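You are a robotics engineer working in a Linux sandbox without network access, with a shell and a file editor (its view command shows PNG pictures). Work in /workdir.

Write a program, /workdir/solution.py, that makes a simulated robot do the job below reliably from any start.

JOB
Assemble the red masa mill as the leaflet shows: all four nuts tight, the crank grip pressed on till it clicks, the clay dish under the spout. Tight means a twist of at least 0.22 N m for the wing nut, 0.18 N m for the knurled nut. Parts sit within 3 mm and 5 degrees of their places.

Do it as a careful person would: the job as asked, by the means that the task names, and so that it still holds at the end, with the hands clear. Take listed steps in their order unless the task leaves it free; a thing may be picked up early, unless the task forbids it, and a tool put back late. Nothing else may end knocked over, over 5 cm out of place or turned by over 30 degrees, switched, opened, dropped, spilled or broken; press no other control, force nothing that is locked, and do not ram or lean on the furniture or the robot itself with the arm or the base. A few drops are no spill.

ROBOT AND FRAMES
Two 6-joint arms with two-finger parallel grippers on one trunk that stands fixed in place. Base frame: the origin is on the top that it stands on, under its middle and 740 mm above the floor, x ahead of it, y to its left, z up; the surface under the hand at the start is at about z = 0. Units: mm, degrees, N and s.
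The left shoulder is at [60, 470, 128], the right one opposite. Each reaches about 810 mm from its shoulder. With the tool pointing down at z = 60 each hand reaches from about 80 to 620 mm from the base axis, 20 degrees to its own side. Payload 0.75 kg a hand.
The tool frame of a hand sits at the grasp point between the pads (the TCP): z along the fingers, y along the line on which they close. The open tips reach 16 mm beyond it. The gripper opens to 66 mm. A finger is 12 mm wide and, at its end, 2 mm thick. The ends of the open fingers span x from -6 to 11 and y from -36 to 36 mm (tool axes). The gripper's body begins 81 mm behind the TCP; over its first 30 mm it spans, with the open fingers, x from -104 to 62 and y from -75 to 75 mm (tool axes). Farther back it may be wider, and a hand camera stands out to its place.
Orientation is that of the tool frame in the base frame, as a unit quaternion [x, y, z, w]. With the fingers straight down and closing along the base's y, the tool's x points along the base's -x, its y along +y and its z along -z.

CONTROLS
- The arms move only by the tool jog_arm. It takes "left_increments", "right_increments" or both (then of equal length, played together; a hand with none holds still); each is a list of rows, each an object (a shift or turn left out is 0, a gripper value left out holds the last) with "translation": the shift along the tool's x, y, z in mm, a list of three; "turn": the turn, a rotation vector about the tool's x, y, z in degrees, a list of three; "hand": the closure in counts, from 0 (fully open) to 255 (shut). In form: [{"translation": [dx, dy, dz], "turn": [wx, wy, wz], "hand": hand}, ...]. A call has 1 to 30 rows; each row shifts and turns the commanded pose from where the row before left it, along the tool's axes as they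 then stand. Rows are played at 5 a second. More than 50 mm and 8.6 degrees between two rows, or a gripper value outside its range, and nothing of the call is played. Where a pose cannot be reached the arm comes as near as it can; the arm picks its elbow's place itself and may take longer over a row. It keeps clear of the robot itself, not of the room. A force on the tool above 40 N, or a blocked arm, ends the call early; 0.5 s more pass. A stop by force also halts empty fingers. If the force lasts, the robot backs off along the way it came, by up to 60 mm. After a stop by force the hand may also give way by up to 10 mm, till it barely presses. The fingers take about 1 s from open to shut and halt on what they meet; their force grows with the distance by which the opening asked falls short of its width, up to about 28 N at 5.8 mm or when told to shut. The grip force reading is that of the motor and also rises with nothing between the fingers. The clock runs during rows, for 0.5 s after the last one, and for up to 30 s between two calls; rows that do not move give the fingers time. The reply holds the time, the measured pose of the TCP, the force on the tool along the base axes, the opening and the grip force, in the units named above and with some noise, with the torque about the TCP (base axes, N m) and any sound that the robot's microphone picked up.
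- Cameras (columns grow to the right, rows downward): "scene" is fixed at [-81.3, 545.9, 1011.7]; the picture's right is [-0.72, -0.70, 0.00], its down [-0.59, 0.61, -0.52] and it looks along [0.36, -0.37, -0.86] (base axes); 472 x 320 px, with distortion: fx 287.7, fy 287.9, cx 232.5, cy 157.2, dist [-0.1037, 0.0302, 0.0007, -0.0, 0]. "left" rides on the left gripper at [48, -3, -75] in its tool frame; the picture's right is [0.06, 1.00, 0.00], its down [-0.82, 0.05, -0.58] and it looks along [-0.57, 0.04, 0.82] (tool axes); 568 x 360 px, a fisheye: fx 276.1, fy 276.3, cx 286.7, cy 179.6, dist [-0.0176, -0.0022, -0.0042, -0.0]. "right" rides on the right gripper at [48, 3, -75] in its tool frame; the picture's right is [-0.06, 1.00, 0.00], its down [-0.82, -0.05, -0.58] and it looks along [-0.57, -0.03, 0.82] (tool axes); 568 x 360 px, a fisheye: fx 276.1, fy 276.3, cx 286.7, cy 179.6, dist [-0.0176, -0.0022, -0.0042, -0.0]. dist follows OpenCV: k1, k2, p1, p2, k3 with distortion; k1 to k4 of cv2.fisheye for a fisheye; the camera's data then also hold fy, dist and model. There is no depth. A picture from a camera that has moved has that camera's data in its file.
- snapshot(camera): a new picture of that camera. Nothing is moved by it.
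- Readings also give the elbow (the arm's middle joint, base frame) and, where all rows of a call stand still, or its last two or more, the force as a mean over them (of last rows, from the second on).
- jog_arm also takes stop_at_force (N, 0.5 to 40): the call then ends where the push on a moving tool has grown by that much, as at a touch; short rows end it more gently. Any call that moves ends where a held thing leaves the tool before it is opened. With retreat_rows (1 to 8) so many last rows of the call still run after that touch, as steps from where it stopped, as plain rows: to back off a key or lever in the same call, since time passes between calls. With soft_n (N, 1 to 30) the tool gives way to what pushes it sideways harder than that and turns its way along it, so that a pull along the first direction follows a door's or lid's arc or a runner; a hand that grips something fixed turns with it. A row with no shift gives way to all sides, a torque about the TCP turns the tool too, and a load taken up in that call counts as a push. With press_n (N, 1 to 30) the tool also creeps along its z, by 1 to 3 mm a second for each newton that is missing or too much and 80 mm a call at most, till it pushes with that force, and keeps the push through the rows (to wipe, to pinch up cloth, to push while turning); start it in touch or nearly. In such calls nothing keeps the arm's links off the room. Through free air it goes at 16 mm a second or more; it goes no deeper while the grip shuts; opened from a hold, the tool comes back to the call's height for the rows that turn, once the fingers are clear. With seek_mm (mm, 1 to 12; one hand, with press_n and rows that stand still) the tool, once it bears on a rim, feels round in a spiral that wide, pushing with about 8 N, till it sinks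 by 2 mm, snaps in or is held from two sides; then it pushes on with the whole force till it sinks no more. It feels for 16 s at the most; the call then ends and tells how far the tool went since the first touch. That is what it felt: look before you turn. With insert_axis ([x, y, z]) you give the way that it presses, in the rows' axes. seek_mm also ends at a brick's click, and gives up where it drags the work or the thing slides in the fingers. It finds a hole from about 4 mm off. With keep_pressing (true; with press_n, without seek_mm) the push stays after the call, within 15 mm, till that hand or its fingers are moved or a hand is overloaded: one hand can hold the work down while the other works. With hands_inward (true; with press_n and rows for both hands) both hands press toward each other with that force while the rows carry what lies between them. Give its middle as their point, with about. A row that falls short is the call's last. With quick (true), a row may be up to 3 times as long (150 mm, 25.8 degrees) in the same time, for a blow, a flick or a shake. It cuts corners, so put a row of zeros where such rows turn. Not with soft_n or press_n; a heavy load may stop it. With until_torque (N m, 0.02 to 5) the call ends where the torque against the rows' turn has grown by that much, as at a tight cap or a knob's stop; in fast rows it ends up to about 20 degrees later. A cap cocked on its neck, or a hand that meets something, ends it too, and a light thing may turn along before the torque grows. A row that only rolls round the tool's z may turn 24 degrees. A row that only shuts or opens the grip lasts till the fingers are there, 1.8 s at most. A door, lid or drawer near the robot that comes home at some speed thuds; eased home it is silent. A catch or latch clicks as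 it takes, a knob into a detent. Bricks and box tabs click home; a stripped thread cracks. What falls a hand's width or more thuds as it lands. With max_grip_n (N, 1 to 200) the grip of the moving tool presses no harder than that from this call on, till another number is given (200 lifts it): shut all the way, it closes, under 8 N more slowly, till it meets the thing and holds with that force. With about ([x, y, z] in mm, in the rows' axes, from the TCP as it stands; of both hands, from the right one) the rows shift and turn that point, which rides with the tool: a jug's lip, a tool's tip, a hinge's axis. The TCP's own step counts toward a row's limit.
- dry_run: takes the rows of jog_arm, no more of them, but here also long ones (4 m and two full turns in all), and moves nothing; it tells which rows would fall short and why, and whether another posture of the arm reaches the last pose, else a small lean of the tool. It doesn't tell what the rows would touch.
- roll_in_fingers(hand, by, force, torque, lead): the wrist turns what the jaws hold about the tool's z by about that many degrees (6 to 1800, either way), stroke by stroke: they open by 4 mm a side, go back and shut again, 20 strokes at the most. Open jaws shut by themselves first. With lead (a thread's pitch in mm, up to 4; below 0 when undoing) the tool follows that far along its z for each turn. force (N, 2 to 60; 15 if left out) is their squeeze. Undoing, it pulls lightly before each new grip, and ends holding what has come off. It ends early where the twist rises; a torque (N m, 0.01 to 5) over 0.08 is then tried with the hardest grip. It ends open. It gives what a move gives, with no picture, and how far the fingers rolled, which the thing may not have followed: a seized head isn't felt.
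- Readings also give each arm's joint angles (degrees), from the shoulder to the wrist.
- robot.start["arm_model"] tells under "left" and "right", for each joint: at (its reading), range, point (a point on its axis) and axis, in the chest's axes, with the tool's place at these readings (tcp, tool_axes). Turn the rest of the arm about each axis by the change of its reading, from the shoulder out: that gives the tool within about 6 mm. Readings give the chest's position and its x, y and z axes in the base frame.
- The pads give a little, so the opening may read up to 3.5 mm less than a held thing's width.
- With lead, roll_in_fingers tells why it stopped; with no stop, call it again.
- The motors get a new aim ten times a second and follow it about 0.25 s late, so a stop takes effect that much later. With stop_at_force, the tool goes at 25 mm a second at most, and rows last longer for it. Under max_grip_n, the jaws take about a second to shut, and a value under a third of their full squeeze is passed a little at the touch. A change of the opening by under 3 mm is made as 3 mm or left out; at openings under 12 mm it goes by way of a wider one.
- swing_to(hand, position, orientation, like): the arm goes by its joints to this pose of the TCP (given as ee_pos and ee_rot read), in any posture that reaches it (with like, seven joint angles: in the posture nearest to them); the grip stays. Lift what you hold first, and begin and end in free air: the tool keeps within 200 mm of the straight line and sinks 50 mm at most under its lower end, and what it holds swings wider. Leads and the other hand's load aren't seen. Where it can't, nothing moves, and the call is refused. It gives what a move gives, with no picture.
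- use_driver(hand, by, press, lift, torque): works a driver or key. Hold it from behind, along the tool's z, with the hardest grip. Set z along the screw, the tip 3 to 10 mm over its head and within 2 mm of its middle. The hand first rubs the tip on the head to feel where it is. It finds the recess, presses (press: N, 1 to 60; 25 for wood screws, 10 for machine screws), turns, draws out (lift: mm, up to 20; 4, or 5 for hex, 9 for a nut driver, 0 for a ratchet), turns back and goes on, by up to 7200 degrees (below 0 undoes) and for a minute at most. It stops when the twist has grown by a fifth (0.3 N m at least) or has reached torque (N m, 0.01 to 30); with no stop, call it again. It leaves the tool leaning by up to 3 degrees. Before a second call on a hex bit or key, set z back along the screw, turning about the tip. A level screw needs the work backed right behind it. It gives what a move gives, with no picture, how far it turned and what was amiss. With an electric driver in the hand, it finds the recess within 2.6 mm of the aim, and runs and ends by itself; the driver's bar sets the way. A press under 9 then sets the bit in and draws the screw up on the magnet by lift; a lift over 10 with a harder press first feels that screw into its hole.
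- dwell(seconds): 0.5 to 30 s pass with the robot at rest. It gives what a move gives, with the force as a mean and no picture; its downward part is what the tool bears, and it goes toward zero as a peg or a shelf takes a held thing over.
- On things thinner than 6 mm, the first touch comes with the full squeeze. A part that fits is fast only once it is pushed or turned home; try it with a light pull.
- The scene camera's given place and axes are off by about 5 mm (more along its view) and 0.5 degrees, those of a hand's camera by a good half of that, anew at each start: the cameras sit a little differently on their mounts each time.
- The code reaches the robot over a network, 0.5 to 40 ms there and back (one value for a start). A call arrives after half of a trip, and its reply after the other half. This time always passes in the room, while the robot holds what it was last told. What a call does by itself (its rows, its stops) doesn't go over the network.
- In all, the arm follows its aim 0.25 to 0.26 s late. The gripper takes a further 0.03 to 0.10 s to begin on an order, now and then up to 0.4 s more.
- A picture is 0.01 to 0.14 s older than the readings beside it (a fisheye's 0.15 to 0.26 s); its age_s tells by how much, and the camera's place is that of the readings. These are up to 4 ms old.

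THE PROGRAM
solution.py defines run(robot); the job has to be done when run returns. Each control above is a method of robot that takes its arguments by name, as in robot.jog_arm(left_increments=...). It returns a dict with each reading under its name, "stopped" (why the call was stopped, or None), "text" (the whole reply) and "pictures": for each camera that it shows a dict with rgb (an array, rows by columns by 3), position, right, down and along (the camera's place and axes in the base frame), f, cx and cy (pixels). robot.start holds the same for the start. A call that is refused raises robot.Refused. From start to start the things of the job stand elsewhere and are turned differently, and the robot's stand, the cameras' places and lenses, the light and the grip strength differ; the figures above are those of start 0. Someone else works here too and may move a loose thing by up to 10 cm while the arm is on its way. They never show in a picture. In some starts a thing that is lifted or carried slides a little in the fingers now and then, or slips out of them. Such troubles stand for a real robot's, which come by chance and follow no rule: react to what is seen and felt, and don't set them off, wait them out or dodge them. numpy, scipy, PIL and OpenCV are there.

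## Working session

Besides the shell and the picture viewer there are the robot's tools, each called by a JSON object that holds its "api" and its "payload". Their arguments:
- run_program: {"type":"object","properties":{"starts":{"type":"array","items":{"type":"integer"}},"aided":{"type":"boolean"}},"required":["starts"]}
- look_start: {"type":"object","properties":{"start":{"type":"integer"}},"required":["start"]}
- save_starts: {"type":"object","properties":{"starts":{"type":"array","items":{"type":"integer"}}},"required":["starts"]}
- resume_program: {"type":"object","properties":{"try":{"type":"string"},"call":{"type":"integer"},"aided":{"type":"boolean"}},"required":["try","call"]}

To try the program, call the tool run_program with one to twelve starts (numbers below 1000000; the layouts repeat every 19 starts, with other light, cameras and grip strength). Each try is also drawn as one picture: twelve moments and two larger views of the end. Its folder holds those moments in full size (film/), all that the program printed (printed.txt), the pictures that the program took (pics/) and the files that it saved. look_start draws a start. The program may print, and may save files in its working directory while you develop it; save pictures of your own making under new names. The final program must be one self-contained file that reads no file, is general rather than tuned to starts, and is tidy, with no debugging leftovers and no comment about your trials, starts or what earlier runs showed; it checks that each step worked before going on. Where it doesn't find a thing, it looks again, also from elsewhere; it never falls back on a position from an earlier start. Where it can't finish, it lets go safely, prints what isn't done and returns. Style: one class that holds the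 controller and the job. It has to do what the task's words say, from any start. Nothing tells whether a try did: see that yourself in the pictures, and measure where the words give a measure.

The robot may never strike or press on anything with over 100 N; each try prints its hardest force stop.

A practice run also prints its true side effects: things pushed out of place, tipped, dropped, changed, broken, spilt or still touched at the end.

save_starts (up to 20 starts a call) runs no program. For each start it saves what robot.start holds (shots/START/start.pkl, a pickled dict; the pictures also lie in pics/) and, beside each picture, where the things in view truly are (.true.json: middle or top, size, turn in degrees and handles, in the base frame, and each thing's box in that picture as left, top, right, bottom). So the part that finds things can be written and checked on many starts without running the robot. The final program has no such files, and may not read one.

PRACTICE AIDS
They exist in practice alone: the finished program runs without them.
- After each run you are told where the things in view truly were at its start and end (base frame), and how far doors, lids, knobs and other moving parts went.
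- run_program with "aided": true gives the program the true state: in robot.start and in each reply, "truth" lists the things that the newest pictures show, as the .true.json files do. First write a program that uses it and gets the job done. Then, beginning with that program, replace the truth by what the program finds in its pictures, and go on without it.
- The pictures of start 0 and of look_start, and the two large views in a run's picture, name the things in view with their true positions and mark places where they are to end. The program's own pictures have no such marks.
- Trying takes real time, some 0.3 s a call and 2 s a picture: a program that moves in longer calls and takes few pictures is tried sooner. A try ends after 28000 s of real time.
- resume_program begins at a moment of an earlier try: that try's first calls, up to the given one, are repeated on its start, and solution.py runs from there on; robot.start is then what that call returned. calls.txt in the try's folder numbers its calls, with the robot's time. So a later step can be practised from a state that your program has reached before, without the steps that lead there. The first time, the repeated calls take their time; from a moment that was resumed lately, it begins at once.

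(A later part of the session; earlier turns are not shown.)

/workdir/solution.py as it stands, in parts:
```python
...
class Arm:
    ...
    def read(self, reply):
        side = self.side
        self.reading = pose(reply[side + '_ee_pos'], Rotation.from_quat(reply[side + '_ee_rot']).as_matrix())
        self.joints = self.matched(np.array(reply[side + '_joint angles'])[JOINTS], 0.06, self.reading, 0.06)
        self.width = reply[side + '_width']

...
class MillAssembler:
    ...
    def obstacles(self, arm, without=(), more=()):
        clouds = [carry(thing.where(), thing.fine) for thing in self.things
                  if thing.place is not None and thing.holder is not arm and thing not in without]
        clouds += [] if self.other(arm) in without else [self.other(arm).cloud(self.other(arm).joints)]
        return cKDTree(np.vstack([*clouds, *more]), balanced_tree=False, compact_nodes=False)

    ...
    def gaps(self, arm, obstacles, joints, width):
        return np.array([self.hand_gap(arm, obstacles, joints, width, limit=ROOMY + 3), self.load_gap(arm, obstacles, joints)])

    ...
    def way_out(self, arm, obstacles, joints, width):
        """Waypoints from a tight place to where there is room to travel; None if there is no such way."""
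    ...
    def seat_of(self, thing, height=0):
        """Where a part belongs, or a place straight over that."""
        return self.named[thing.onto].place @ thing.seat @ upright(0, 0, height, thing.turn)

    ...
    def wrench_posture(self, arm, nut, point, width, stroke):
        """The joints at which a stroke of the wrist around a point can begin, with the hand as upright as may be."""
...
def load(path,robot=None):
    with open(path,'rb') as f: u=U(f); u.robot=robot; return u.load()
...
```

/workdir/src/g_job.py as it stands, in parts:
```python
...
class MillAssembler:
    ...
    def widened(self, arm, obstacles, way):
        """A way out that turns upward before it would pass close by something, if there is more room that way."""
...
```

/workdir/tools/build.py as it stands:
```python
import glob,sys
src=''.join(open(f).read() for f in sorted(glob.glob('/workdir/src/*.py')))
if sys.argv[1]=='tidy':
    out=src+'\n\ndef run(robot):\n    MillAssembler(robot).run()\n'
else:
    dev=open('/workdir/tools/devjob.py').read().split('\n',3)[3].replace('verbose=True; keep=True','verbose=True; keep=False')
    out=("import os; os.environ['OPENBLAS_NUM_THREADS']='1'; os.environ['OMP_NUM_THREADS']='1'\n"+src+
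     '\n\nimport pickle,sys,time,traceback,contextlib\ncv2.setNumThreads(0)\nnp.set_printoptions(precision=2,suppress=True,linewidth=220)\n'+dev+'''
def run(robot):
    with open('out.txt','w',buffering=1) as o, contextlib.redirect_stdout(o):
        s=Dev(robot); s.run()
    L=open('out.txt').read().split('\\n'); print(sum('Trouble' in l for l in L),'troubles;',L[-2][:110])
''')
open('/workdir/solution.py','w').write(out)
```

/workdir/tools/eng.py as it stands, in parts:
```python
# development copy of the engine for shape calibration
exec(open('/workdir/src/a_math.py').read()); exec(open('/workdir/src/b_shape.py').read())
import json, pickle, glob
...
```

```bash
cd /workdir; python tools/build.py tidy; python -m pyflakes solution.py 2>&1 | head; python -c "import ast;ast.parse(open('solution.py').read());print('ok')"; head -30 solution.py; tail -8 solution.py; grep -n "gates" src/e_parts.py | head -30; cat tools/devjob.py | head -90; ls runs/064_start101 runs/064_start105
```

```text
python3.13: No module named pyflakes
ok
import collections
import dataclasses
import functools
import itertools

import cv2
import numpy as np
from scipy.sparse.csgraph import dijkstra
from scipy.spatial import ConvexHull, cKDTree
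from scipy.spatial.transform import Rotation

# ----------------------------------------------------------------------------------------------
# Poses: 4 x 4 matrices in millimetres. A twist is a shift (mm) and a rotation vector (rad).
# ----------------------------------------------------------------------------------------------

UP = np.array([0.0, 0.0, 1.0])
DEG = np.pi / 180


def rotation(vector):
    return cv2.Rodrigues(np.asarray(vector, float))[0]


def rotation_vector(matrix):
    return Rotation.from_matrix(matrix[:3, :3]).as_rotvec()


def pose(position=(0, 0, 0), axes=None):
    out = np.eye(4)
    out[:3, 3] = position
            self.persist(*steps[-1], 4)
            print('Not done:', '; '.join(dict.fromkeys(title for title, _ in steps)))
        else:
            print('The mill is assembled.')


def run(robot):
    MillAssembler(robot).run()
148:    gates: tuple = ()           # heights over the seat at which it enters a narrow fit
200:              'mill', upright(0, 0, 49), gates=(12,), tilts=(67, 90, 180)),
215:                'mill', pose(stud + UP * 104), gates=(11.7,), perch=6, tilts=(90,)) for stud in STUDS),
217:              'mill', upright(0, 0, 104), gates=(20,), tilts=(64.8,)),
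221:              'spindle', upright(0, 0, 131.2), gates=(34.7, 21.3, 14), tilts=(70, 90, 180)),
225:              'spindle', upright(0, 0, 169.7), gates=(12.3,), drop=8, stand=('block', upright(-48.5, 0, 37))),
227:              'spindle', upright(0, 0, 172.7), gates=(11.3,), perch=5, tilts=(90,)),
229:              'crank', upright(110.5, 0, 8.9), gates=(20.6,), tilts=(86,)),
import os; os.environ['OPENBLAS_NUM_THREADS']='1'; os.environ['OMP_NUM_THREADS']='1'
import sys,types,traceback
exec(open('/workdir/tools/dev.py').read()); cv2.setNumThreads(0)
import io
class Counted:
    def __init__(s,robot): s._l=[]; s._r=robot; s.start=robot.start; s.Refused=robot.Refused; s.n=0; s.t=0; s.real=0; s.truth={}; s.note(robot.start)
    def note(s,r):
        s.t=r.get('time_s',s.t); w=0
        s.last=r.get('truth') or getattr(s,'_l',[]); s._l=s.last
        for t in r.get('truth') or []:
            n=t['name']
            if n=='wing nut': n+=str(w); w+=1
            s.truth[n]=t
    def __getattr__(s,name):
        def f(**kw):
            t=time.time(); s.n+=1; r=getattr(s._r,name)(**kw); s.real+=time.time()-t; s.note(r)
            for l in r.get('text','').split('\n'):
                if any(w in l.lower() for w in ('sound','click','thud','crack','heard','microph')): print(f'[{s.n} {s.t:.0f}s] SOUND',name,l[:200],[k for k in r if not k.startswith(('left','right','chest','head','text','pictures','truth','time_s','stopped'))],flush=True)
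            return r
        return f
class P(pickle.Pickler):
    def persistent_id(s,o):
        if isinstance(o,Counted): return 'robot'
        if isinstance(o,type) and o.__name__ in ('Grip','Way','Arm','Thing','Shape','Belief','Dev','MillAssembler','Fit','View','Exp') : return o.__name__
class U(pickle.Unpickler):
    def persistent_load(s,k): return s.robot if k=='robot' else globals().get(k,Dev)
def save(o,path):
    with open(path,'wb') as f: P(f).dump(o)
def load(path,robot=None):
    with open(path,'rb') as f: u=U(f); u.robot=robot; return u.load()
def fmt(p): return '%s yaw %.1f tilt %.1f'%(p[:3,3].round(1),yaw_of(p),tilt_of(p))
def describe(T):
    z=T[:3,2]; lean=np.degrees(np.arccos(-z[2])); return '%s%.0f@%.0f'%('-' if T[2,0]>0.01 else '',lean,heading(z) if lean>1 else heading(-T[:3,0]))
def tw(p): t=to_twist(p); return np.r_[t[:3],t[3:]/DEG].round(1)
class Dev(MillAssembler):
    verbose=True; keep=True
    def __init__(s,robot):
        super().__init__(Counted(robot)); s.moves=[]; s.fits=[]; s.newmill=1
    def say(s,*a): print(f'[{s.robot.n} {s.robot.t:.0f}s]',*a,flush=True); s.log('#',*a)
    def log(s,*a):
        with open('log.txt','a') as f: print(f'[{s.robot.n} {s.robot.t:.0f}s]',*a,file=f)
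    def order(s,control,**kw):
        if s.robot.real>getattr(s,'limit',4200): raise RuntimeError('out of real time')
        r=super().order(control,**kw)
        if control!='jog_arm' or r['stopped'] or 'sound' in r or any(w in r['text'] for w in ('click','thud','crack','reach')): s.log(control,r['stopped'],{k:v for k,v in r.items() if not k.startswith(('left_','right_','chest','head','text','pictures','truth','time_s','stopped'))},'|'.join(l for l in r['text'].split('\n') if not l.startswith(('left_','right_','chest','head','time_s')))[:500])
        return r
    def glide(s,arm,way,pace,rest=0,lead=None,led=1):
        q0,aim0,sag0=arm.joints,arm.aim,arm.sag
        super().glide(arm,way,pace,rest,lead,led)
        s.moves.append((s.robot.n,arm.side,q0,aim0,sag0,way[-1],way[-2] if len(way)>1 else q0,arm.aim,arm.joints,lead is None,arm.load and arm.load.name,s.reply[arm.side+'_force'],s.reply[arm.side+'_wrist_torque']))
    def bring(s,arm,th):
        if th.name in getattr(s,'drops',[]): s.drops.remove(th.name); s.dropping=int(np.random.default_rng(s.robot.n).integers(8,27))
        super().bring(arm,th)
    def play(s,arm,aims,*a,**k):
        n=getattr(s,'dropping',0)
        if not n: return super().play(arm,aims,*a,**k)
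        s.dropping=0; rows=s.rows(arm,aims); n=min(n,len(rows)-6); rows=rows[:n+2]; rows[n]['hand']=closure(arm.width+12); th=arm.load
        s.order('jog_arm',**{arm.side+'_increments':rows}); s.take_over(arm); s.say(' DROP',th.name,'row',n,'at',th.where()[:3,3].round()); s.set_fingers(arm,0)
        s.robot.snapshot(camera='scene'); s.say('  lies',[(t['centre'],t['tilt']) for t in s.robot.last if th.name.split()[-1] in t['name'] and th.name.split()[0] in t['name'] and np.linalg.norm(th.where()[:2,3]-t['centre'][:2])<150])
        raise Trouble('dropped')
    def snapshot(s,arm):
        r=super().snapshot(arm); r[0]['n']=s.robot.n; return r
    def view(s,snapshot):
        v=MillAssembler.view(snapshot); v.rgb=snapshot[0]['rgb']; v.n=snapshot[0].get('n',0); return v
    def locate(s,view,thing,least=0.35,**kw):
        before=inverse(view.eye())@thing.where(); dep=s.dependence(view,thing); got=[]; orig=view.fit
        def fit(*a,**k): got.append((orig(*a,**k),a)); return got[-1][0]
        view.fit=fit; sur=[]; so=s.belief.surprise; s.belief.surprise=lambda *a:(sur.append(so(*a)),sur[-1])[1]
        try: r=super().locate(view,thing,least,**kw)
        finally: del view.fit; del s.belief.surprise
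        f=got[-1][0] if got else None
        if f is None: s.log('fit',view.n,view.arm.side[0],thing.name,'hidden'); return r
        d=to_twist(inverse(before)@f.place)
        s.log('fit',view.n,view.arm.side[0],thing.name,'OK' if r else 'REJ','sup %.2f n %d sur %.1f'%(f.support,len(f.points),sur[-1] if sur else -1),'d',np.r_[d[:3],d[3:]/DEG].round(1),'dist %.0f'%np.linalg.norm(f.place[:3,3]))
        if s.keep:
            uv=view.project(carry(f.place,f.points)); c=(uv.max(0)+uv.min(0))/2; h=max((uv.max(0)-uv.min(0)).max()/2*1.3,25)
            im=draw(view,[(uv,(255,0,255) if r else (0,0,255))],(c[0],c[1],h),400); cv2.putText(im,'%d%s %s %.2f'%(view.n,view.arm.side[0],thing.name,f.support),(4,14),0,0.5,(0,255,255))
            os.makedirs('fits',exist_ok=True); cv2.imwrite('fits/%04d_%s.jpg'%(view.n,thing.name.replace(' ','_')),im)
        return r
    def lower(s,arm,th,height,*a,**k):
        b=s.offset(th); r=super().lower(arm,th,height,*a,**k); t=lambda p:np.r_[to_twist(p)[:3],to_twist(p)[3:]/DEG].round(1)
        if height<b[2,3]: s.log('  lower',round(height,1),t(b),'->',t(s.offset(th)),np.array(s.reply[arm.side+'_force']))
        return r
    def plan(s,th):
        w=super().plan(th); th=w.thing; s.say(th.name,th.place[:2,3].round(),w.arm.side[0],'%.1f'%w.cost,describe(s.lying(th)@w.grip.tool),'->',describe(w.goal@w.grip.tool),'drop',w.drop,'' if w.final else 'stage %s tilt %.0f>%.0f'%(w.goal[:2,3].round(),tilt_of(w.start),tilt_of(w.goal))); return w
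    def grasp(s,th,way):
        try: super().grasp(th,way)
        finally: s.log('held',way.arm.width,th.holder and tw(way.grip.tool@th.place))
    def find(s,arm,th):
        s.say(' FIND',th.name); super().find(arm,th); s.say(' found',fmt(th.place))
runs/064_start101:
calls.txt
ck_01.pkl
ck_02.pkl
ck_03.pkl
ck_04.pkl
ck_05.pkl
ck_06.pkl
ck_07.pkl
ck_08.pkl
ck_09.pkl
ck_10.pkl
ck_11.pkl
ck_12.pkl
ck_13.pkl
ck_14.pkl
ck_15.pkl
ck_16.pkl
ck_17.pkl
ck_18.pkl
ck_19.pkl
ck_20.pkl
ck_21.pkl
ck_22.pkl
ck_23.pkl
ck_24.pkl
ck_25.pkl
ck_26.pkl
ck_27.pkl
ck_28.pkl
ck_29.pkl
ck_30.pkl
film
film.png
log.txt
moves.pkl
out.txt
pics
printed.txt
solution.py

runs/064_start105:
calls.txt
ck_01.pkl
ck_02.pkl
ck_03.pkl
ck_04.pkl
ck_05.pkl
ck_06.pkl
ck_07.pkl
ck_08.pkl
ck_09.pkl
ck_10.pkl
ck_11.pkl
ck_12.pkl
ck_13.pkl
ck_14.pkl
film
film.png
log.txt
moves.pkl
out.txt
pics
printed.txt
solution.py
```

```bash
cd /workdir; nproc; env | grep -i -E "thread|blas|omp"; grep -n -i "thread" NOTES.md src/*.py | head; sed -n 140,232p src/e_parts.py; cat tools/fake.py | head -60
```

```text
2
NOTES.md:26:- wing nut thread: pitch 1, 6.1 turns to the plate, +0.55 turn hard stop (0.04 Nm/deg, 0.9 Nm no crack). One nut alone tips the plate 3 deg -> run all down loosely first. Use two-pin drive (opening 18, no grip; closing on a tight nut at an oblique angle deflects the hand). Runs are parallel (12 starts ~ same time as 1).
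    name: str
    shape: Shape
    colour: tuple
    period: float = 0           # the turn after which it looks the same; 0 if it is round
    grips: list = ()
    onto: str = 'mill'          # what it is fitted to
    seat: np.ndarray = None     # its place on that
    turns: tuple = ROUND        # the turns at which it fits its seat
    gates: tuple = ()           # heights over the seat at which it enters a narrow fit
    perch: float = 0            # the height over the seat at which it rests before it is screwed or pressed home
    drop: float = 0             # how far above the seat the fingers may have to let go
    leeway: np.ndarray = None   # how it may lean or shift on its seat
    allowance: float = np.inf   # how far off its seat it may seem, if no narrow fit guides it there
    rest: float = 0             # its height as it lies ready
    stand: tuple = None         # what it lies ready on, and where on that
    tilts: tuple = ()           # the angles at which it may come to lie when it falls over
    place: np.ndarray = None
    holder: Arm = None
    way: object = None          # how it is being brought to its seat
    turn: float = 0
    seated: bool = False
    misses: tuple = ()          # the spots at which a close look did not show it

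    def __post_init__(self):
        self.fine, self.coarse = self.shape.cloud(3), self.shape.cloud(8)
        self.size = np.linalg.norm(self.coarse, axis=1).max()
        turns = [rotation((tilt * DEG, 0, 0)) for tilt in (0, *self.tilts)]
        self.poses = [pose(-UP * (self.fine @ turn[2]).min(), turn) for turn in turns]

    def where(self):
        return self.place if self.holder is None else self.holder.tool() @ self.place


def make_things():
    """The mill, the block that the spindle stands in, and the parts in the order of the leaflet.

    The costly grips are for parts that have fallen on the table."""
    any_lean, steep = (0, 10, -10, 20, -20, 30, 40, 45, -35, -45), (-45, -40, 45, 50, -50, 40, 35, 55, 30, 20)
    sideways, from_below = (90, -90, 65, -65), (135, -135, 160, -160)
    bronze_grips = holds(31, (0, 0, 15), any_lean) + holds(31, (0, 0, 12), sideways, cost=9) + holds(21, (0, 0, 3), from_below, cost=9)
    nylon_grips = holds(29, (0, 0, 17), any_lean) + holds(29, (0, 0, 14), sideways, cost=9) + holds(19, (0, 0, 4), from_below, cost=9)
    spindle_grips = (holds(13, (0, 0, 72), (55, 50, 60, 65), spins=SQUARE)
                     + holds(13, (0, 0, 72), (55, 60, 65, 90, -90), spins=SQUARE, cost=4, short=2.5)
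                     + holds(13, (0, 0, 45), sideways, spins=SQUARE, cost=9, short=2.5))
    worm_grips = holds(32, (0, 0, 17), steep) + holds(32, (0, 0, 12), sideways, cost=9)
    gasket_grips = holds(9, (0, 64.6, -1), any_lean, (0, 180)) + holds(9, (0, 64.6, 2.2), any_lean, (0, 180), cost=3)
    wing_nut_grips = [grip for spin in (0, 15, -15, 30, -30, 45, -45)
                      for grip in holds(13, (0, 0, 3), any_lean, (0, 180), (spin,), cost=(spin / 25) ** 2)]
    wing_nut_grips += holds(13, (0, 0, 3), (55, 65), (0, 180), (0, 25, -25, 45, -45), cost=9)
    wing_nut_grips += holds(32, (0, 0, 8), (45, -45, 65, -65), (90, 270), (0,), cost=9, short=2.5)
    wing_nut_grips += holds(32, (0, 0, 8), (90, -90), (90, 270), (0,), cost=10)
    hopper_grips = holds(2, (0, 52.8, 56.7), (0, 10, -10), (0, 180), slant=-33.5)
    hopper_grips += holds(2, (0, 52.8, 56.7), (30, -30, 50, -50), (0, 180), slant=-33.5, cost=9)
    crank_grips = [grip for x in (26, 50, 80) for grip in holds(13, (x, 0, 3), any_lean, (0, 180), (0,), cost=x / 13 - 2)]
    crank_grips += holds(7, (110.5, 0, 12), any_lean, range(0, 360, 30), (0,), cost=6)
    bridge_grips = holds(36, (0, 0, 4), any_lean, spins=(0, 180)) + holds(36, (0, 0, 4), any_lean, spins=(-30, 30, 150, 210), cost=2)
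    return [
        Thing('mill', mill_shape(), RED, 360),
        Thing('block', block_shape(), WOOD, 360),
        Thing('bronze bush', bush_shape(15.7, 10.6, 12), BRASS, 0, bronze_grips,
              'mill', upright(0, 0, 49), gates=(12,), tilts=(67, 90, 180)),
        Thing('spindle', spindle_shape(), GREY, 90, spindle_grips,
              'mill', upright(0, 0, 49, 28), SQUARE, (21.5,), leeway=spread(0.5, 0.5, 0, 1.5, 1.5, 3.5),
              stand=('block', upright(0, 0, 7)), tilts=(90,)),
        Thing('wiper', wiper_shape(), GREY, 90, holds(31, (0, 0, 9), steep, (45,), SQUARE),
              'spindle', upright(0, 0, 14), SQUARE, (139, 74), drop=50),
        Thing('grinding plate', plate_shape(), GREY, 90, holds(29, (0, 0, 13), steep),
              'spindle', upright(0, 0, 32), SQUARE, (121, 56), drop=40),
        Thing('worm', worm_shape(), GREY, 90, worm_grips,
              'spindle', upright(0, 0, 56), SQUARE, (97, 32), drop=20, tilts=(90,)),
        Thing('gasket', ring_shape(59.8, 69.5, 4), BROWN, 0, gasket_grips,
              'mill', upright(0, 0, 90), drop=10, leeway=spread(2.5, 2.5, 1, 0.7, 0.7, 0), allowance=4.5, rest=14),
        Thing('upper plate', upper_shape(), GREY, 120, holds(53, (0, 0, 14), steep),
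              'mill', upright(0, 0, 94), (0, 120, 240), (45, 22)),
        *(Thing('wing nut', wing_nut_shape(), BRASS, 180, wing_nut_grips,
                'mill', pose(stud + UP * 104), gates=(11.7,), perch=6, tilts=(90,)) for stud in STUDS),
        Thing('hopper', hopper_shape(), GREY, 0, hopper_grips,
              'mill', upright(0, 0, 104), gates=(20,), tilts=(64.8,)),
        Thing('bridge', bridge_shape(), RED, 180, bridge_grips,
              'mill', upright(0, 0, 180.2, 90), (0, 180), (18,)),
        Thing('nylon bush', bush_shape(14.7, 9.6, 14), BLACK, 0, nylon_grips,
              'spindle', upright(0, 0, 131.2), gates=(34.7, 21.3, 14), tilts=(70, 90, 180)),
        Thing('crank', crank_shape(), GREY, 360, crank_grips,
              'spindle', upright(0, 0, 155.7), SQUARE, (26.3, 10.7), leeway=spread(0.5, 0.5, 0, 2, 2, 3.5)),
        Thing('washer', ring_shape(3.4, 11.9, 3), GREY, 0, holds(23, (0, 0, -2), any_lean) + holds(23, (0, 0, 2.2), any_lean, cost=3),
              'spindle', upright(0, 0, 169.7), gates=(12.3,), drop=8, stand=('block', upright(-48.5, 0, 37))),
        Thing('knurled nut', knurled_nut_shape(), BLACK, 0, holds(27, (0, 0, 4), any_lean) + holds(27, (0, 0, 2), sideways, cost=9),
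              'spindle', upright(0, 0, 172.7), gates=(11.3,), perch=5, tilts=(90,)),
        Thing('crank grip', grip_shape(), BROWN, 0, holds(24, (0, 0, 16), any_lean) + holds(24, (0, 0, 16), sideways, cost=9),
              'crank', upright(110.5, 0, 8.9), gates=(20.6,), tilts=(86,)),
        Thing('dish', dish_shape(), BROWN, 0, holds(3, (0, 49.3, 25), (0, 10, 20, -10), (0, 180), slant=-17),
              'mill', upright(-120, 0, 0), leeway=spread(2, 2, 0.5, 0.3, 0.3, 0), allowance=6),
    ]
exec(open('/workdir/tools/devjob.py').read())
class Fake:
    """kinematic stand-in for planner tests"""
    class Refused(Exception): pass
    def __init__(s,n):
        s.start=pickle.load(open(f'/workdir/shots/{n}/start.pkl','rb')); s.arms={h:Arm(h,s.start) for h in ('left','right')}
        s.cmd={h:a.forward(a.joints) for h,a in s.arms.items()}; s.w={h:66. for h in s.arms}; s.t=0
        s.start['truth']=json.load(open(f'/workdir/shots/{n}/pics/000_scene.true.json'))
        if isinstance(s.start['truth'],dict): s.start['truth']=s.start['truth']['things']
    def reply(s):
        r={'stopped':None,'text':'','time_s':s.t,'pictures':{}}
        for h,a in s.arms.items():
            T=s.cmd[h]; q=a.solve(T); assert q is not None
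            r.update({h+'_ee_pos':T[:3,3],h+'_ee_rot':Rotation.from_matrix(T[:3,:3]).as_quat(),h+'_joint angles':np.insert(q,2,0),h+'_width':s.w[h],h+'_force':[0,0,0],h+'_wrist_torque':[0,0,0]})
        return r
    def jog_arm(s,left_increments=(),right_increments=(),**kw):
        for h,rows in (('left',left_increments),('right',right_increments)):
            assert len(rows)<=30
            for r in rows:
                t,w=np.array(r.get('translation',[0,0,0])),np.array(r.get('turn',[0,0,0])); assert np.linalg.norm(t)<=50 and np.linalg.norm(w)<=8.6
                s.cmd[h]=s.cmd[h]@from_twist(np.r_[t,w*DEG])
                if 'hand' in r: s.w[h]=66*(1-r['hand']/255)
        s.t+=0.5+0.2*max(len(left_increments),len(right_increments)); return s.reply()
    def dry_run(s,**kw): return {'text':'every row is in reach','stopped':None}
    def swing_to(s,hand,position,orientation,like=None):
        s.cmd[hand]=pose(position,Rotation.from_quat(orientation).as_matrix()); return s.reply()
    def snapshot(s,camera):
        p=dict(s.start['pictures'][camera]); c=s.cmd[camera]@s.arms[camera].given_mount; p.update(position=c[:3,3],right=c[:3,0],down=c[:3,1],along=c[:3,2]); return {'pictures':{camera:p}}
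```

```bash
cd /workdir; cat > /tmp/chk.py <<'EOF'
exec(open('/workdir/tools/exp.py').read())
import time, builtins, symtable, ast
# undefined names
src=open('/workdir/solution.py').read()
g={}; exec(compile(src,'solution','exec'),g)
def walk(t):
    for s_ in t.get_symbols():
        if s_.is_global() and s_.is_referenced() and s_.get_name() not in g and not hasattr(builtins,s_.get_name()): print('UNDEF',t.get_name(),s_.get_name())
    for c in t.get_children(): walk(c)
walk(symtable.symtable(src,'solution','exec'))
attrs={n.attr for n in ast.walk(ast.parse(src)) if isinstance(n,ast.Attribute) and isinstance(n.value,ast.Name) and n.value.id=='self'}
defs={n.name for n in ast.walk(ast.parse(src)) if isinstance(n,ast.FunctionDef)}
stores={n.attr for n in ast.walk(ast.parse(src)) if isinstance(n,ast.Attribute) and isinstance(n.ctx,ast.Store)}
ann={n.target.id for n in ast.walk(ast.parse(src)) if isinstance(n,ast.AnnAssign)}
print('unknown attrs',attrs-defs-stores-ann)
used={n.attr for n in ast.walk(ast.parse(src)) if isinstance(n,ast.Attribute)}|{n.id for n in ast.walk(ast.parse(src)) if isinstance(n,ast.Name) and isinstance(n.ctx,ast.Load)}
print('unused defs',defs-used)
s=load('/workdir/runs/064_start105/ck_13.pkl')
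arm=s.left
nuts=[t for t in s.things if t.name=='wing nut']
for nut in nuts:
    t=time.time(); point=s.seat_of(nut,11)[:3,3]
    p=s.wrench_posture(arm,nut,point,42,220); obs=s.obstacles(arm)
    arm.width=42
    for roll in (0,-100,-200):
        j=p+(0,0,0,0,0,roll)
        out=s.way_out(arm,obs,j,42)
        if out is None: print('none'); continue
        w=s.widened(arm,obs,out)
        print(nut.perch,roll,len(out),len(w),np.round([s.gaps(arm,obs,q,42).min() for q in out]),np.round([s.gaps(arm,obs,q,42).min() for q in w]),round(time.time()-t,2))
EOF
python /tmp/chk.py
```

```text
UNDEF top angle
unknown attrs {'CELL'}
unused defs {'__post_init__', '__lt__', '__init__'}
0.5 0 3 3 [13. 15. 16.] [13. 15. 16.] 4.77
0.5 -100 4 4 [11. 12. 14. 18.] [11. 12. 14. 18.] 4.81
0.5 -200 4 4 [12. 15. 16. 18.] [12. 15. 16. 18.] 4.86
2.5 0 4 4 [10. 13. 13. 17.] [10. 13. 13. 17.] 9.27
2.5 -100 1 1 [16.] [16.] 9.28
2.5 -200 4 4 [10. 12. 13. 17.] [10. 12. 13. 17.] 9.33
6 0 5 5 [ 9. 11. 11. 15. 19.] [ 9. 11. 11. 15. 19.] 7.21
6 -100 1 1 [17.] [17.] 7.23
6 -200 4 4 [10. 12. 14. 17.] [10. 12. 14. 17.] 7.27
```

```bash
cd /workdir; python - <<'EOF'
p='src/a_math.py'; s=open(p).read()
old='''import collections
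import dataclasses
import functools
import itertools

import cv2
'''
new='''"""Assembles the masa mill with two soft arms.

Edge models of the mill and its parts are fitted to the hand cameras' pictures. That calibrates the arms, finds the parts
and shows how each is held; the parts are then felt into their fits, the nuts turned till they stand a firm twist, and
the crank grip pressed till it snaps on."""

import collections
import dataclasses
import functools
import itertools
import os

os.environ.setdefault('OPENBLAS_NUM_THREADS', '1')   # the matrices are too small to gain from threads

import cv2
'''
assert old in s; open(p,'w').write(s.replace(old,new))
p='tools/build.py'; s=open(p).read()
s=s.replace("def run(robot):\\n    MillAssembler(robot).run()\\n'","def run(robot):\\n    cv2.setNumThreads(0)\\n    MillAssembler(robot).run()\\n'")
open(p,'w').write(s)
EOF
python tools/build.py tidy; tail -5 solution.py; python -c "
import solution; print('ok')"; rm -rf __pycache__; cp -r src old/src_065; cp solution.py old/solution_065.py
```

```text
def run(robot):
    cv2.setNumThreads(0)
    MillAssembler(robot).run()
ok
```

{"api": "run_program", "payload": {"starts": [96,100,103,107,108,109,110,111,113,124]}}

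```text
start 96: the program ran to its end; ended at 1938 s after 1115 calls; force stops 0; side effects: none; picture: runs/065_start96/film.png
truly, at the start (base frame, mm): bronze bush middle [348.0, -57.0, 11.0], turned -98.0 degrees; mill spindle middle [179.0, -323.0, 98.0], turned -108.0 degrees; masa wiper middle [190.0, 135.0, 9.0], turned -28.0 degrees; grinding plate middle [280.0, 318.0, 12.0], turned -100.0 degrees; corn hopper middle [462.0, 576.0, 35.0], turned -96.0 degrees; feed worm middle [364.0, -190.0, 17.0], turned -98.0 degrees; ring gasket middle [241.0, 506.0, 16.0], turned -72.0 degrees; upper plate middle [452.0, 352.0, 15.0], turned -90.0 degrees; bearing bridge middle [606.0, -149.0, 7.0], turned -78.0 degrees; nylon bush middle [305.0, -181.0, 12.0], turned -116.0 degrees; mill crank middle [505.0, -107.0, 15.0], turned -69.0 degrees; crank washer middle [194.0, -275.0, 39.0], turned -108.0 degrees; clay dish middle [375.0, -312.0, 19.0], turned -109.0 degrees; wing nut middle [175.0, 27.0, 10.0], turned 12.0 degrees; wing nut middle [157.0, -39.0, 10.0], turned 11.0 degrees; wing nut middle [253.0, -128.0, 10.0], turned 31.0 degrees
truly, at the end (base frame, mm): mill spindle middle [395.0, 89.0, 140.0], turned 84.0 degrees; masa wiper middle [395.0, 91.0, 72.0], turned 175.0 degrees; corn hopper middle [396.0, 89.0, 139.0], turned 140.0 degrees; feed worm middle [395.0, 90.0, 122.0], turned -97.0 degrees; ring gasket middle [395.0, 89.0, 92.0], turned 146.0 degrees; upper plate middle [390.0, 79.0, 109.0], turned 150.0 degrees; bearing bridge middle [395.0, 90.0, 187.0], turned -90.0 degrees; nylon bush middle [396.0, 89.0, 192.0], turned -88.0 degrees; mill crank middle [396.0, 34.0, 218.0], turned -89.0 degrees; crank washer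 middle [395.0, 88.0, 220.0], turned 139.0 degrees; clay dish middle [276.0, 90.0, 19.0], turned 56.0 degrees; wing nut middle [351.0, 165.0, 113.0], turned -161.0 degrees; wing nut middle [482.0, 90.0, 113.0], turned 13.0 degrees; wing nut middle [351.0, 15.0, 113.0], turned 102.0 degrees; knurled nut middle [396.0, 88.0, 229.0], turned 131.0 degrees; crank grip middle [397.0, -22.0, 231.0], turned -120.0 degrees
The mill is assembled.

start 100: the program ran to its end; ended at 2393 s after 1372 calls; force stops 0; side effects: none; picture: runs/065_start100/film.png
truly, at the start (base frame, mm): bronze bush middle [336.0, -58.0, 11.0], turned -87.0 degrees; mill spindle middle [224.0, -331.0, 98.0], turned -121.0 degrees; masa wiper middle [238.0, 162.0, 9.0], turned -33.0 degrees; grinding plate middle [220.0, 318.0, 12.0], turned -105.0 degrees; corn hopper middle [454.0, 546.0, 35.0], turned -82.0 degrees; feed worm middle [367.0, -200.0, 17.0], turned -85.0 degrees; ring gasket middle [257.0, 490.0, 16.0], turned -100.0 degrees; upper plate middle [452.0, 352.0, 15.0], turned -90.0 degrees; bearing bridge middle [556.0, -201.0, 7.0], turned -103.0 degrees; nylon bush middle [260.0, -176.0, 12.0], turned -96.0 degrees; mill crank middle [442.0, -125.0, 15.0], turned -94.0 degrees; crank washer middle [250.0, -288.0, 39.0], turned -121.0 degrees; clay dish middle [394.0, -305.0, 19.0], turned -114.0 degrees; wing nut middle [345.0, -108.0, 10.0], turned -35.0 degrees; wing nut middle [141.0, -27.0, 10.0], turned -20.0 degrees; wing nut middle [204.0, -179.0, 10.0], turned 0.0 degrees
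truly, at the end (base frame, mm): mill spindle middle [395.0, 89.0, 140.0], turned 84.0 degrees; masa wiper middle [395.0, 90.0, 72.0], turned -7.0 degrees; corn hopper middle [395.0, 89.0, 139.0], turned 160.0 degrees; feed worm middle [395.0, 90.0, 122.0], turned -97.0 degrees; ring gasket middle [395.0, 90.0, 92.0], turned 138.0 degrees; upper plate middle [389.0, 79.0, 109.0], turned 149.0 degrees; bearing bridge middle [395.0, 90.0, 187.0], turned -90.0 degrees; nylon bush middle [396.0, 89.0, 192.0], turned -52.0 degrees; mill crank middle [396.0, 34.0, 218.0], turned -90.0 degrees; crank washer middle [395.0, 89.0, 220.0], turned 135.0 degrees; clay dish middle [275.0, 90.0, 19.0], turned 51.0 degrees; wing nut middle [352.0, 165.0, 113.0], turned -32.0 degrees; wing nut middle [352.0, 15.0, 113.0], turned 100.0 degrees; wing nut middle [482.0, 90.0, 113.0], turned -113.0 degrees; knurled nut middle [396.0, 88.0, 229.0], turned 135.0 degrees; crank grip middle [396.0, -22.0, 231.0], turned -106.0 degrees
Trouble with finding the mill and its parts: the mill is not in sight
Trouble with finding the mill and its parts: the mill is not in sight
Trouble with finding the mill and its parts: the mill is not in sight
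Trouble with fitting the crank: the left arm stopped: stopped in row 12 (left hand): the held thing left the tool; the commanded pose is now the measured one
The mill is assembled.

start 103: the program ran to its end; ended at 2028 s after 1183 calls; force stops 0; side effects: none; picture: runs/065_start103/film.png
truly, at the start (base frame, mm): bronze bush middle [287.0, -91.0, 11.0], turned -62.0 degrees; mill spindle middle [192.0, -267.0, 98.0], turned -114.0 degrees; masa wiper middle [204.0, 141.0, 9.0], turned -49.0 degrees; grinding plate middle [252.0, 319.0, 12.0], turned -96.0 degrees; corn hopper middle [441.0, 542.0, 35.0], turned -99.0 degrees; feed worm middle [358.0, -188.0, 17.0], turned -69.0 degrees; ring gasket middle [257.0, 504.0, 16.0], turned -107.0 degrees; upper plate middle [452.0, 352.0, 15.0], turned -90.0 degrees; bearing bridge middle [559.0, -109.0, 7.0], turned -80.0 degrees; nylon bush middle [303.0, -188.0, 12.0], turned -82.0 degrees; mill crank middle [463.0, -103.0, 15.0], turned -115.0 degrees; crank washer middle [212.0, -221.0, 39.0], turned -114.0 degrees; clay dish middle [355.0, -295.0, 19.0], turned -92.0 degrees; wing nut middle [243.0, 14.0, 10.0], turned -7.0 degrees; wing nut middle [319.0, -1.0, 10.0], turned 17.0 degrees; wing nut middle [171.0, -98.0, 10.0], turned 49.0 degrees
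truly, at the end (base frame, mm): mill spindle middle [395.0, 90.0, 140.0], turned 85.0 degrees; masa wiper middle [395.0, 91.0, 72.0], turned 176.0 degrees; corn hopper middle [395.0, 90.0, 139.0], turned 139.0 degrees; feed worm middle [395.0, 90.0, 122.0], turned -95.0 degrees; ring gasket middle [395.0, 90.0, 92.0], turned 144.0 degrees; upper plate middle [389.0, 79.0, 109.0], turned 149.0 degrees; bearing bridge middle [396.0, 90.0, 187.0], turned -90.0 degrees; nylon bush middle [396.0, 89.0, 192.0], turned -53.0 degrees; mill crank middle [397.0, 34.0, 218.0], turned -89.0 degrees; crank washer middle [395.0, 88.0, 220.0], turned 139.0 degrees; clay dish middle [274.0, 92.0, 19.0], turned 73.0 degrees; wing nut middle [351.0, 165.0, 113.0], turned -75.0 degrees; wing nut middle [351.0, 15.0, 113.0], turned 104.0 degrees; knurled nut middle [396.0, 88.0, 229.0], turned 108.0 degrees; crank grip middle [398.0, -22.0, 232.0], turned -117.0 degrees; gasket rest middle [257.0, 504.0, 7.0], turned -107.0 degrees
The mill is assembled.

start 107: the program ran to its end; ended at 1961 s after 1130 calls; force stops 0; side effects: none; picture: runs/065_start107/film.png
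truly, at the start (base frame, mm): bronze bush middle [303.0, -48.0, 11.0], turned -70.0 degrees; mill spindle middle [134.0, -230.0, 98.0], turned -76.0 degrees; masa wiper middle [288.0, 165.0, 9.0], turned -20.0 degrees; grinding plate middle [213.0, 318.0, 12.0], turned -103.0 degrees; corn hopper middle [450.0, 555.0, 35.0], turned -97.0 degrees; feed worm middle [357.0, -198.0, 17.0], turned -67.0 degrees; ring gasket middle [246.0, 504.0, 16.0], turned -67.0 degrees; upper plate middle [449.0, 368.0, 15.0], turned -92.0 degrees; bearing bridge middle [623.0, -120.0, 7.0], turned -64.0 degrees; nylon bush middle [224.0, -209.0, 12.0], turned -72.0 degrees; mill crank middle [444.0, -120.0, 15.0], turned -125.0 degrees; crank washer middle [122.0, -181.0, 39.0], turned -76.0 degrees; clay dish middle [282.0, -309.0, 19.0], turned -97.0 degrees; wing nut middle [279.0, -118.0, 10.0], turned -31.0 degrees; wing nut middle [166.0, 53.0, 10.0], turned 14.0 degrees; wing nut middle [167.0, -77.0, 10.0], turned 40.0 degrees
truly, at the end (base frame, mm): mill spindle middle [395.0, 90.0, 140.0], turned 84.0 degrees; masa wiper middle [395.0, 91.0, 72.0], turned -7.0 degrees; corn hopper middle [396.0, 91.0, 139.0], turned 126.0 degrees; feed worm middle [395.0, 90.0, 122.0], turned -7.0 degrees; upper plate middle [388.0, 80.0, 109.0], turned 150.0 degrees; bearing bridge middle [395.0, 90.0, 187.0], turned -90.0 degrees; nylon bush middle [395.0, 89.0, 192.0], turned -17.0 degrees; mill crank middle [396.0, 34.0, 218.0], turned -90.0 degrees; crank washer middle [394.0, 89.0, 220.0], turned 21.0 degrees; clay dish middle [274.0, 90.0, 19.0], turned 55.0 degrees; wing nut middle [351.0, 15.0, 113.0], turned -20.0 degrees; wing nut middle [351.0, 165.0, 113.0], turned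 -90.0 degrees; wing nut middle [482.0, 90.0, 113.0], turned -6.0 degrees; knurled nut middle [395.0, 88.0, 230.0], turned -34.0 degrees; crank grip middle [396.0, -22.0, 231.0], turned -165.0 degrees; gasket rest middle [245.0, 504.0, 7.0], turned -68.0 degrees
The mill is assembled.

start 108: the program ran to its end; ended at 2293 s after 1385 calls; force stops 0; side effects: none; picture: runs/065_start108/film.png
truly, at the start (base frame, mm): bronze bush middle [308.0, -51.0, 11.0], turned -95.0 degrees; mill spindle middle [275.0, -332.0, 98.0], turned -99.0 degrees; masa wiper middle [279.0, 124.0, 9.0], turned -37.0 degrees; grinding plate middle [219.0, 329.0, 12.0], turned -104.0 degrees; corn hopper middle [465.0, 563.0, 35.0], turned -93.0 degrees; feed worm middle [301.0, -136.0, 17.0], turned -51.0 degrees; ring gasket middle [247.0, 499.0, 16.0], turned -71.0 degrees; upper plate middle [445.0, 357.0, 15.0], turned -89.0 degrees; bearing bridge middle [573.0, -85.0, 7.0], turned -64.0 degrees; nylon bush middle [204.0, -205.0, 12.0], turned -86.0 degrees; mill crank middle [425.0, -138.0, 15.0], turned -106.0 degrees; crank washer middle [283.0, -283.0, 39.0], turned -99.0 degrees; clay dish middle [402.0, -337.0, 19.0], turned -101.0 degrees; wing nut middle [156.0, 79.0, 10.0], turned 12.0 degrees; wing nut middle [193.0, -24.0, 10.0], turned 1.0 degrees; wing nut middle [204.0, -88.0, 10.0], turned 16.0 degrees
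truly, at the end (base frame, mm): mill spindle middle [395.0, 89.0, 140.0], turned -6.0 degrees; masa wiper middle [396.0, 91.0, 72.0], turned -5.0 degrees; corn hopper middle [394.0, 90.0, 139.0], turned 103.0 degrees; feed worm middle [395.0, 90.0, 122.0], turned -6.0 degrees; upper plate middle [389.0, 80.0, 109.0], turned 150.0 degrees; bearing bridge middle [395.0, 90.0, 187.0], turned -90.0 degrees; nylon bush middle [395.0, 89.0, 192.0], turned -17.0 degrees; mill crank middle [396.0, 33.0, 218.0], turned -90.0 degrees; crank washer middle [395.0, 88.0, 220.0], turned -40.0 degrees; clay dish middle [273.0, 91.0, 19.0], turned 62.0 degrees; wing nut middle [351.0, 165.0, 113.0], turned 148.0 degrees; wing nut middle [351.0, 15.0, 113.0], turned 64.0 degrees; wing nut middle [482.0, 90.0, 113.0], turned 59.0 degrees; knurled nut middle [395.0, 88.0, 230.0], turned 119.0 degrees; crank grip middle [396.0, -22.0, 231.0], turned -92.0 degrees; spindle block middle [278.0, -311.0, 19.0], turned -99.0 degrees
The mill is assembled.

start 109: the program ran to its end; ended at 2162 s after 1257 calls; force stops 0; side effects: none; picture: runs/065_start109/film.png
truly, at the start (base frame, mm): bronze bush middle [309.0, -49.0, 11.0], turned -80.0 degrees; mill spindle middle [158.0, -283.0, 98.0], turned -123.0 degrees; masa wiper middle [237.0, 141.0, 9.0], turned -48.0 degrees; grinding plate middle [256.0, 327.0, 12.0], turned -78.0 degrees; corn hopper middle [440.0, 547.0, 35.0], turned -93.0 degrees; feed worm middle [288.0, -122.0, 17.0], turned -92.0 degrees; ring gasket middle [249.0, 507.0, 16.0], turned -91.0 degrees; upper plate middle [452.0, 352.0, 15.0], turned -90.0 degrees; bearing bridge middle [502.0, -215.0, 7.0], turned -84.0 degrees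; nylon bush middle [369.0, -231.0, 12.0], turned -106.0 degrees; mill crank middle [421.0, -156.0, 15.0], turned -92.0 degrees; crank washer middle [185.0, -241.0, 39.0], turned -123.0 degrees; clay dish middle [303.0, -331.0, 19.0], turned -98.0 degrees; wing nut middle [166.0, 28.0, 10.0], turned -31.0 degrees; wing nut middle [194.0, -64.0, 10.0], turned 9.0 degrees; wing nut middle [213.0, -172.0, 10.0], turned 31.0 degrees
truly, at the end (base frame, mm): mill spindle middle [395.0, 90.0, 140.0], turned 84.0 degrees; masa wiper middle [395.0, 91.0, 72.0], turned -7.0 degrees; corn hopper middle [394.0, 90.0, 139.0], turned 135.0 degrees; feed worm middle [395.0, 90.0, 122.0], turned -7.0 degrees; ring gasket middle [394.0, 91.0, 92.0], turned 161.0 degrees; upper plate middle [389.0, 79.0, 109.0], turned 150.0 degrees; bearing bridge middle [396.0, 90.0, 187.0], turned -90.0 degrees; nylon bush middle [396.0, 89.0, 192.0], turned -18.0 degrees; mill crank middle [396.0, 34.0, 218.0], turned -90.0 degrees; crank washer middle [395.0, 88.0, 220.0], turned 132.0 degrees; clay dish middle [275.0, 90.0, 19.0], turned 49.0 degrees; wing nut middle [352.0, 15.0, 114.0], turned -174.0 degrees; wing nut middle [482.0, 90.0, 113.0], turned -72.0 degrees; wing nut middle [351.0, 165.0, 114.0], turned -144.0 degrees; knurled nut middle [396.0, 88.0, 230.0], turned -136.0 degrees; crank grip middle [396.0, -22.0, 231.0], turned -138.0 degrees
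The mill is assembled.

start 110: the program ran to its end; ended at 2016 s after 1169 calls; force stops 0; side effects: none; picture: runs/065_start110/film.png
truly, at the start (base frame, mm): bronze bush middle [302.0, -47.0, 11.0], turned -94.0 degrees; mill spindle middle [146.0, -285.0, 98.0], turned -108.0 degrees; masa wiper middle [262.0, 131.0, 9.0], turned -42.0 degrees; grinding plate middle [260.0, 313.0, 12.0], turned -84.0 degrees; corn hopper middle [442.0, 556.0, 35.0], turned -106.0 degrees; feed worm middle [302.0, -121.0, 17.0], turned -79.0 degrees; ring gasket middle [247.0, 478.0, 16.0], turned -104.0 degrees; upper plate middle [448.0, 337.0, 15.0], turned -92.0 degrees; bearing bridge middle [498.0, -251.0, 7.0], turned -96.0 degrees; nylon bush middle [221.0, -92.0, 12.0], turned -119.0 degrees; mill crank middle [425.0, -172.0, 15.0], turned -96.0 degrees; crank washer middle [161.0, -237.0, 39.0], turned -108.0 degrees; clay dish middle [392.0, -329.0, 19.0], turned -86.0 degrees; wing nut middle [196.0, 11.0, 10.0], turned -36.0 degrees; wing nut middle [161.0, -57.0, 10.0], turned 17.0 degrees; wing nut middle [233.0, -45.0, 10.0], turned -11.0 degrees
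truly, at the end (base frame, mm): mill spindle middle [396.0, 90.0, 140.0], turned 85.0 degrees; masa wiper middle [395.0, 91.0, 72.0], turned -6.0 degrees; corn hopper middle [396.0, 90.0, 139.0], turned 135.0 degrees; feed worm middle [395.0, 90.0, 122.0], turned -6.0 degrees; ring gasket middle [395.0, 90.0, 92.0], turned 150.0 degrees; upper plate middle [408.0, 90.0, 109.0], turned -90.0 degrees; bearing bridge middle [396.0, 90.0, 187.0], turned 90.0 degrees; nylon bush middle [396.0, 89.0, 192.0], turned -89.0 degrees; mill crank middle [397.0, 34.0, 218.0], turned -89.0 degrees; crank washer middle [395.0, 89.0, 220.0], turned 154.0 degrees; clay dish middle [275.0, 90.0, 19.0], turned 78.0 degrees; wing nut middle [351.0, 165.0, 113.0], turned -154.0 degrees; wing nut middle [351.0, 15.0, 113.0], turned 155.0 degrees; wing nut middle [482.0, 90.0, 113.0], turned -5.0 degrees; knurled nut middle [396.0, 88.0, 229.0], turned 115.0 degrees; crank grip middle [398.0, -22.0, 232.0], turned -151.0 degrees
The mill is assembled.

start 111: the program ran to its end; ended at 1989 s after 1163 calls; force stops 0; side effects: none; picture: runs/065_start111/film.png
truly, at the start (base frame, mm): bronze bush middle [215.0, 37.0, 11.0], turned -87.0 degrees; mill spindle middle [180.0, -281.0, 98.0], turned -106.0 degrees; masa wiper middle [267.0, 148.0, 9.0], turned -37.0 degrees; grinding plate middle [288.0, 317.0, 12.0], turned -99.0 degrees; corn hopper middle [461.0, 548.0, 35.0], turned -92.0 degrees; feed worm middle [276.0, -126.0, 17.0], turned -87.0 degrees; ring gasket middle [256.0, 509.0, 16.0], turned -102.0 degrees; upper plate middle [452.0, 352.0, 15.0], turned -90.0 degrees; bearing bridge middle [496.0, -124.0, 7.0], turned -87.0 degrees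; nylon bush middle [350.0, -215.0, 12.0], turned -98.0 degrees; mill crank middle [416.0, -145.0, 15.0], turned -85.0 degrees; crank washer middle [194.0, -232.0, 39.0], turned -106.0 degrees; clay dish middle [332.0, -334.0, 19.0], turned -126.0 degrees; wing nut middle [199.0, -42.0, 10.0], turned -18.0 degrees; wing nut middle [131.0, 42.0, 10.0], turned 16.0 degrees; wing nut middle [156.0, -85.0, 10.0], turned 18.0 degrees
truly, at the end (base frame, mm): mill spindle middle [396.0, 90.0, 140.0], turned 84.0 degrees; masa wiper middle [396.0, 90.0, 72.0], turned -5.0 degrees; corn hopper middle [395.0, 91.0, 139.0], turned 147.0 degrees; ring gasket middle [394.0, 90.0, 92.0], turned 139.0 degrees; upper plate middle [389.0, 80.0, 109.0], turned 150.0 degrees; bearing bridge middle [395.0, 90.0, 187.0], turned -90.0 degrees; nylon bush middle [396.0, 90.0, 192.0], turned -89.0 degrees; mill crank middle [396.0, 34.0, 219.0], turned -90.0 degrees; crank washer middle [395.0, 89.0, 219.0], turned 129.0 degrees; clay dish middle [274.0, 90.0, 19.0], turned 37.0 degrees; wing nut middle [351.0, 165.0, 113.0], turned 89.0 degrees; wing nut middle [351.0, 15.0, 113.0], turned 143.0 degrees; knurled nut middle [396.0, 89.0, 229.0], turned 120.0 degrees; crank grip middle [396.0, -21.0, 232.0], turned -80.0 degrees; gasket rest middle [256.0, 509.0, 7.0], turned -102.0 degrees; spindle block middle [186.0, -259.0, 19.0], turned -106.0 degrees
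The mill is assembled.

start 113: the program ran to its end; ended at 1982 s after 1143 calls; force stops 0; side effects: none; picture: runs/065_start113/film.png
truly, at the start (base frame, mm): bronze bush middle [340.0, -48.0, 11.0], turned -89.0 degrees; mill spindle middle [130.0, -199.0, 98.0], turned -109.0 degrees; masa wiper middle [213.0, 135.0, 9.0], turned -64.0 degrees; grinding plate middle [247.0, 320.0, 12.0], turned -76.0 degrees; corn hopper middle [447.0, 578.0, 35.0], turned -106.0 degrees; feed worm middle [167.0, -12.0, 17.0], turned -66.0 degrees; ring gasket middle [248.0, 512.0, 16.0], turned -79.0 degrees; upper plate middle [452.0, 352.0, 15.0], turned -90.0 degrees; bearing bridge middle [545.0, -223.0, 7.0], turned -65.0 degrees; nylon bush middle [247.0, -222.0, 12.0], turned -88.0 degrees; mill crank middle [501.0, -22.0, 15.0], turned -60.0 degrees; crank washer middle [146.0, -151.0, 39.0], turned -109.0 degrees; clay dish middle [328.0, -333.0, 19.0], turned -76.0 degrees; wing nut middle [281.0, -57.0, 10.0], turned -1.0 degrees; wing nut middle [202.0, -80.0, 10.0], turned -15.0 degrees; wing nut middle [363.0, -106.0, 10.0], turned 20.0 degrees
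truly, at the end (base frame, mm): mill spindle middle [395.0, 89.0, 140.0], turned 85.0 degrees; masa wiper middle [396.0, 90.0, 72.0], turned -4.0 degrees; corn hopper middle [396.0, 90.0, 139.0], turned 138.0 degrees; feed worm middle [395.0, 90.0, 122.0], turned 85.0 degrees; ring gasket middle [394.0, 89.0, 92.0], turned -179.0 degrees; upper plate middle [389.0, 79.0, 109.0], turned 149.0 degrees; bearing bridge middle [395.0, 90.0, 187.0], turned -90.0 degrees; nylon bush middle [396.0, 89.0, 192.0], turned -54.0 degrees; mill crank middle [396.0, 34.0, 218.0], turned -89.0 degrees; crank washer middle [395.0, 88.0, 220.0], turned 48.0 degrees; clay dish middle [275.0, 91.0, 19.0], turned 87.0 degrees; wing nut middle [351.0, 165.0, 113.0], turned 85.0 degrees; wing nut middle [482.0, 90.0, 113.0], turned -21.0 degrees; wing nut middle [351.0, 15.0, 113.0], turned -47.0 degrees; knurled nut middle [396.0, 88.0, 230.0], turned 94.0 degrees; crank grip middle [397.0, -22.0, 231.0], turned -122.0 degrees
Trouble with fitting the washer: the left arm stopped: stopped in row 7 (left hand): the held thing left the tool; the commanded pose is now the measured one
The mill is assembled.

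start 124: the program ran to its end; ended at 2081 s after 1221 calls; force stops 0; side effects: none; picture: runs/065_start124/film.png
truly, at the start (base frame, mm): bronze bush middle [292.0, -44.0, 11.0], turned -78.0 degrees; mill spindle middle [220.0, -318.0, 98.0], turned -101.0 degrees; masa wiper middle [197.0, 163.0, 9.0], turned -65.0 degrees; grinding plate middle [230.0, 331.0, 12.0], turned -102.0 degrees; corn hopper middle [445.0, 579.0, 35.0], turned -74.0 degrees; feed worm middle [296.0, -121.0, 17.0], turned -98.0 degrees; ring gasket middle [263.0, 499.0, 16.0], turned -86.0 degrees; upper plate middle [452.0, 352.0, 15.0], turned -90.0 degrees; bearing bridge middle [529.0, -84.0, 7.0], turned -71.0 degrees; nylon bush middle [290.0, -200.0, 12.0], turned -88.0 degrees; mill crank middle [423.0, -149.0, 15.0], turned -93.0 degrees; crank washer middle [229.0, -269.0, 39.0], turned -101.0 degrees; clay dish middle [369.0, -309.0, 19.0], turned -105.0 degrees; wing nut middle [195.0, -17.0, 10.0], turned -22.0 degrees; wing nut middle [229.0, 48.0, 10.0], turned -43.0 degrees; wing nut middle [238.0, -154.0, 10.0], turned 46.0 degrees
truly, at the end (base frame, mm): mill spindle middle [395.0, 89.0, 140.0], turned 86.0 degrees; masa wiper middle [395.0, 90.0, 72.0], turned -5.0 degrees; corn hopper middle [395.0, 90.0, 139.0], turned 163.0 degrees; feed worm middle [395.0, 90.0, 122.0], turned -5.0 degrees; ring gasket middle [394.0, 89.0, 92.0], turned 167.0 degrees; upper plate middle [389.0, 79.0, 109.0], turned 149.0 degrees; bearing bridge middle [396.0, 90.0, 187.0], turned -90.0 degrees; nylon bush middle [396.0, 89.0, 192.0], turned -53.0 degrees; mill crank middle [397.0, 34.0, 218.0], turned -89.0 degrees; crank washer middle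 [395.0, 88.0, 220.0], turned 122.0 degrees; clay dish middle [274.0, 91.0, 19.0], turned -178.0 degrees; wing nut middle [352.0, 165.0, 113.0], turned -116.0 degrees; wing nut middle [482.0, 90.0, 113.0], turned -119.0 degrees; wing nut middle [352.0, 15.0, 113.0], turned 135.0 degrees; knurled nut middle [396.0, 88.0, 230.0], turned -116.0 degrees; crank grip middle [398.0, -22.0, 231.0], turned -94.0 degrees
The mill is assembled.
```

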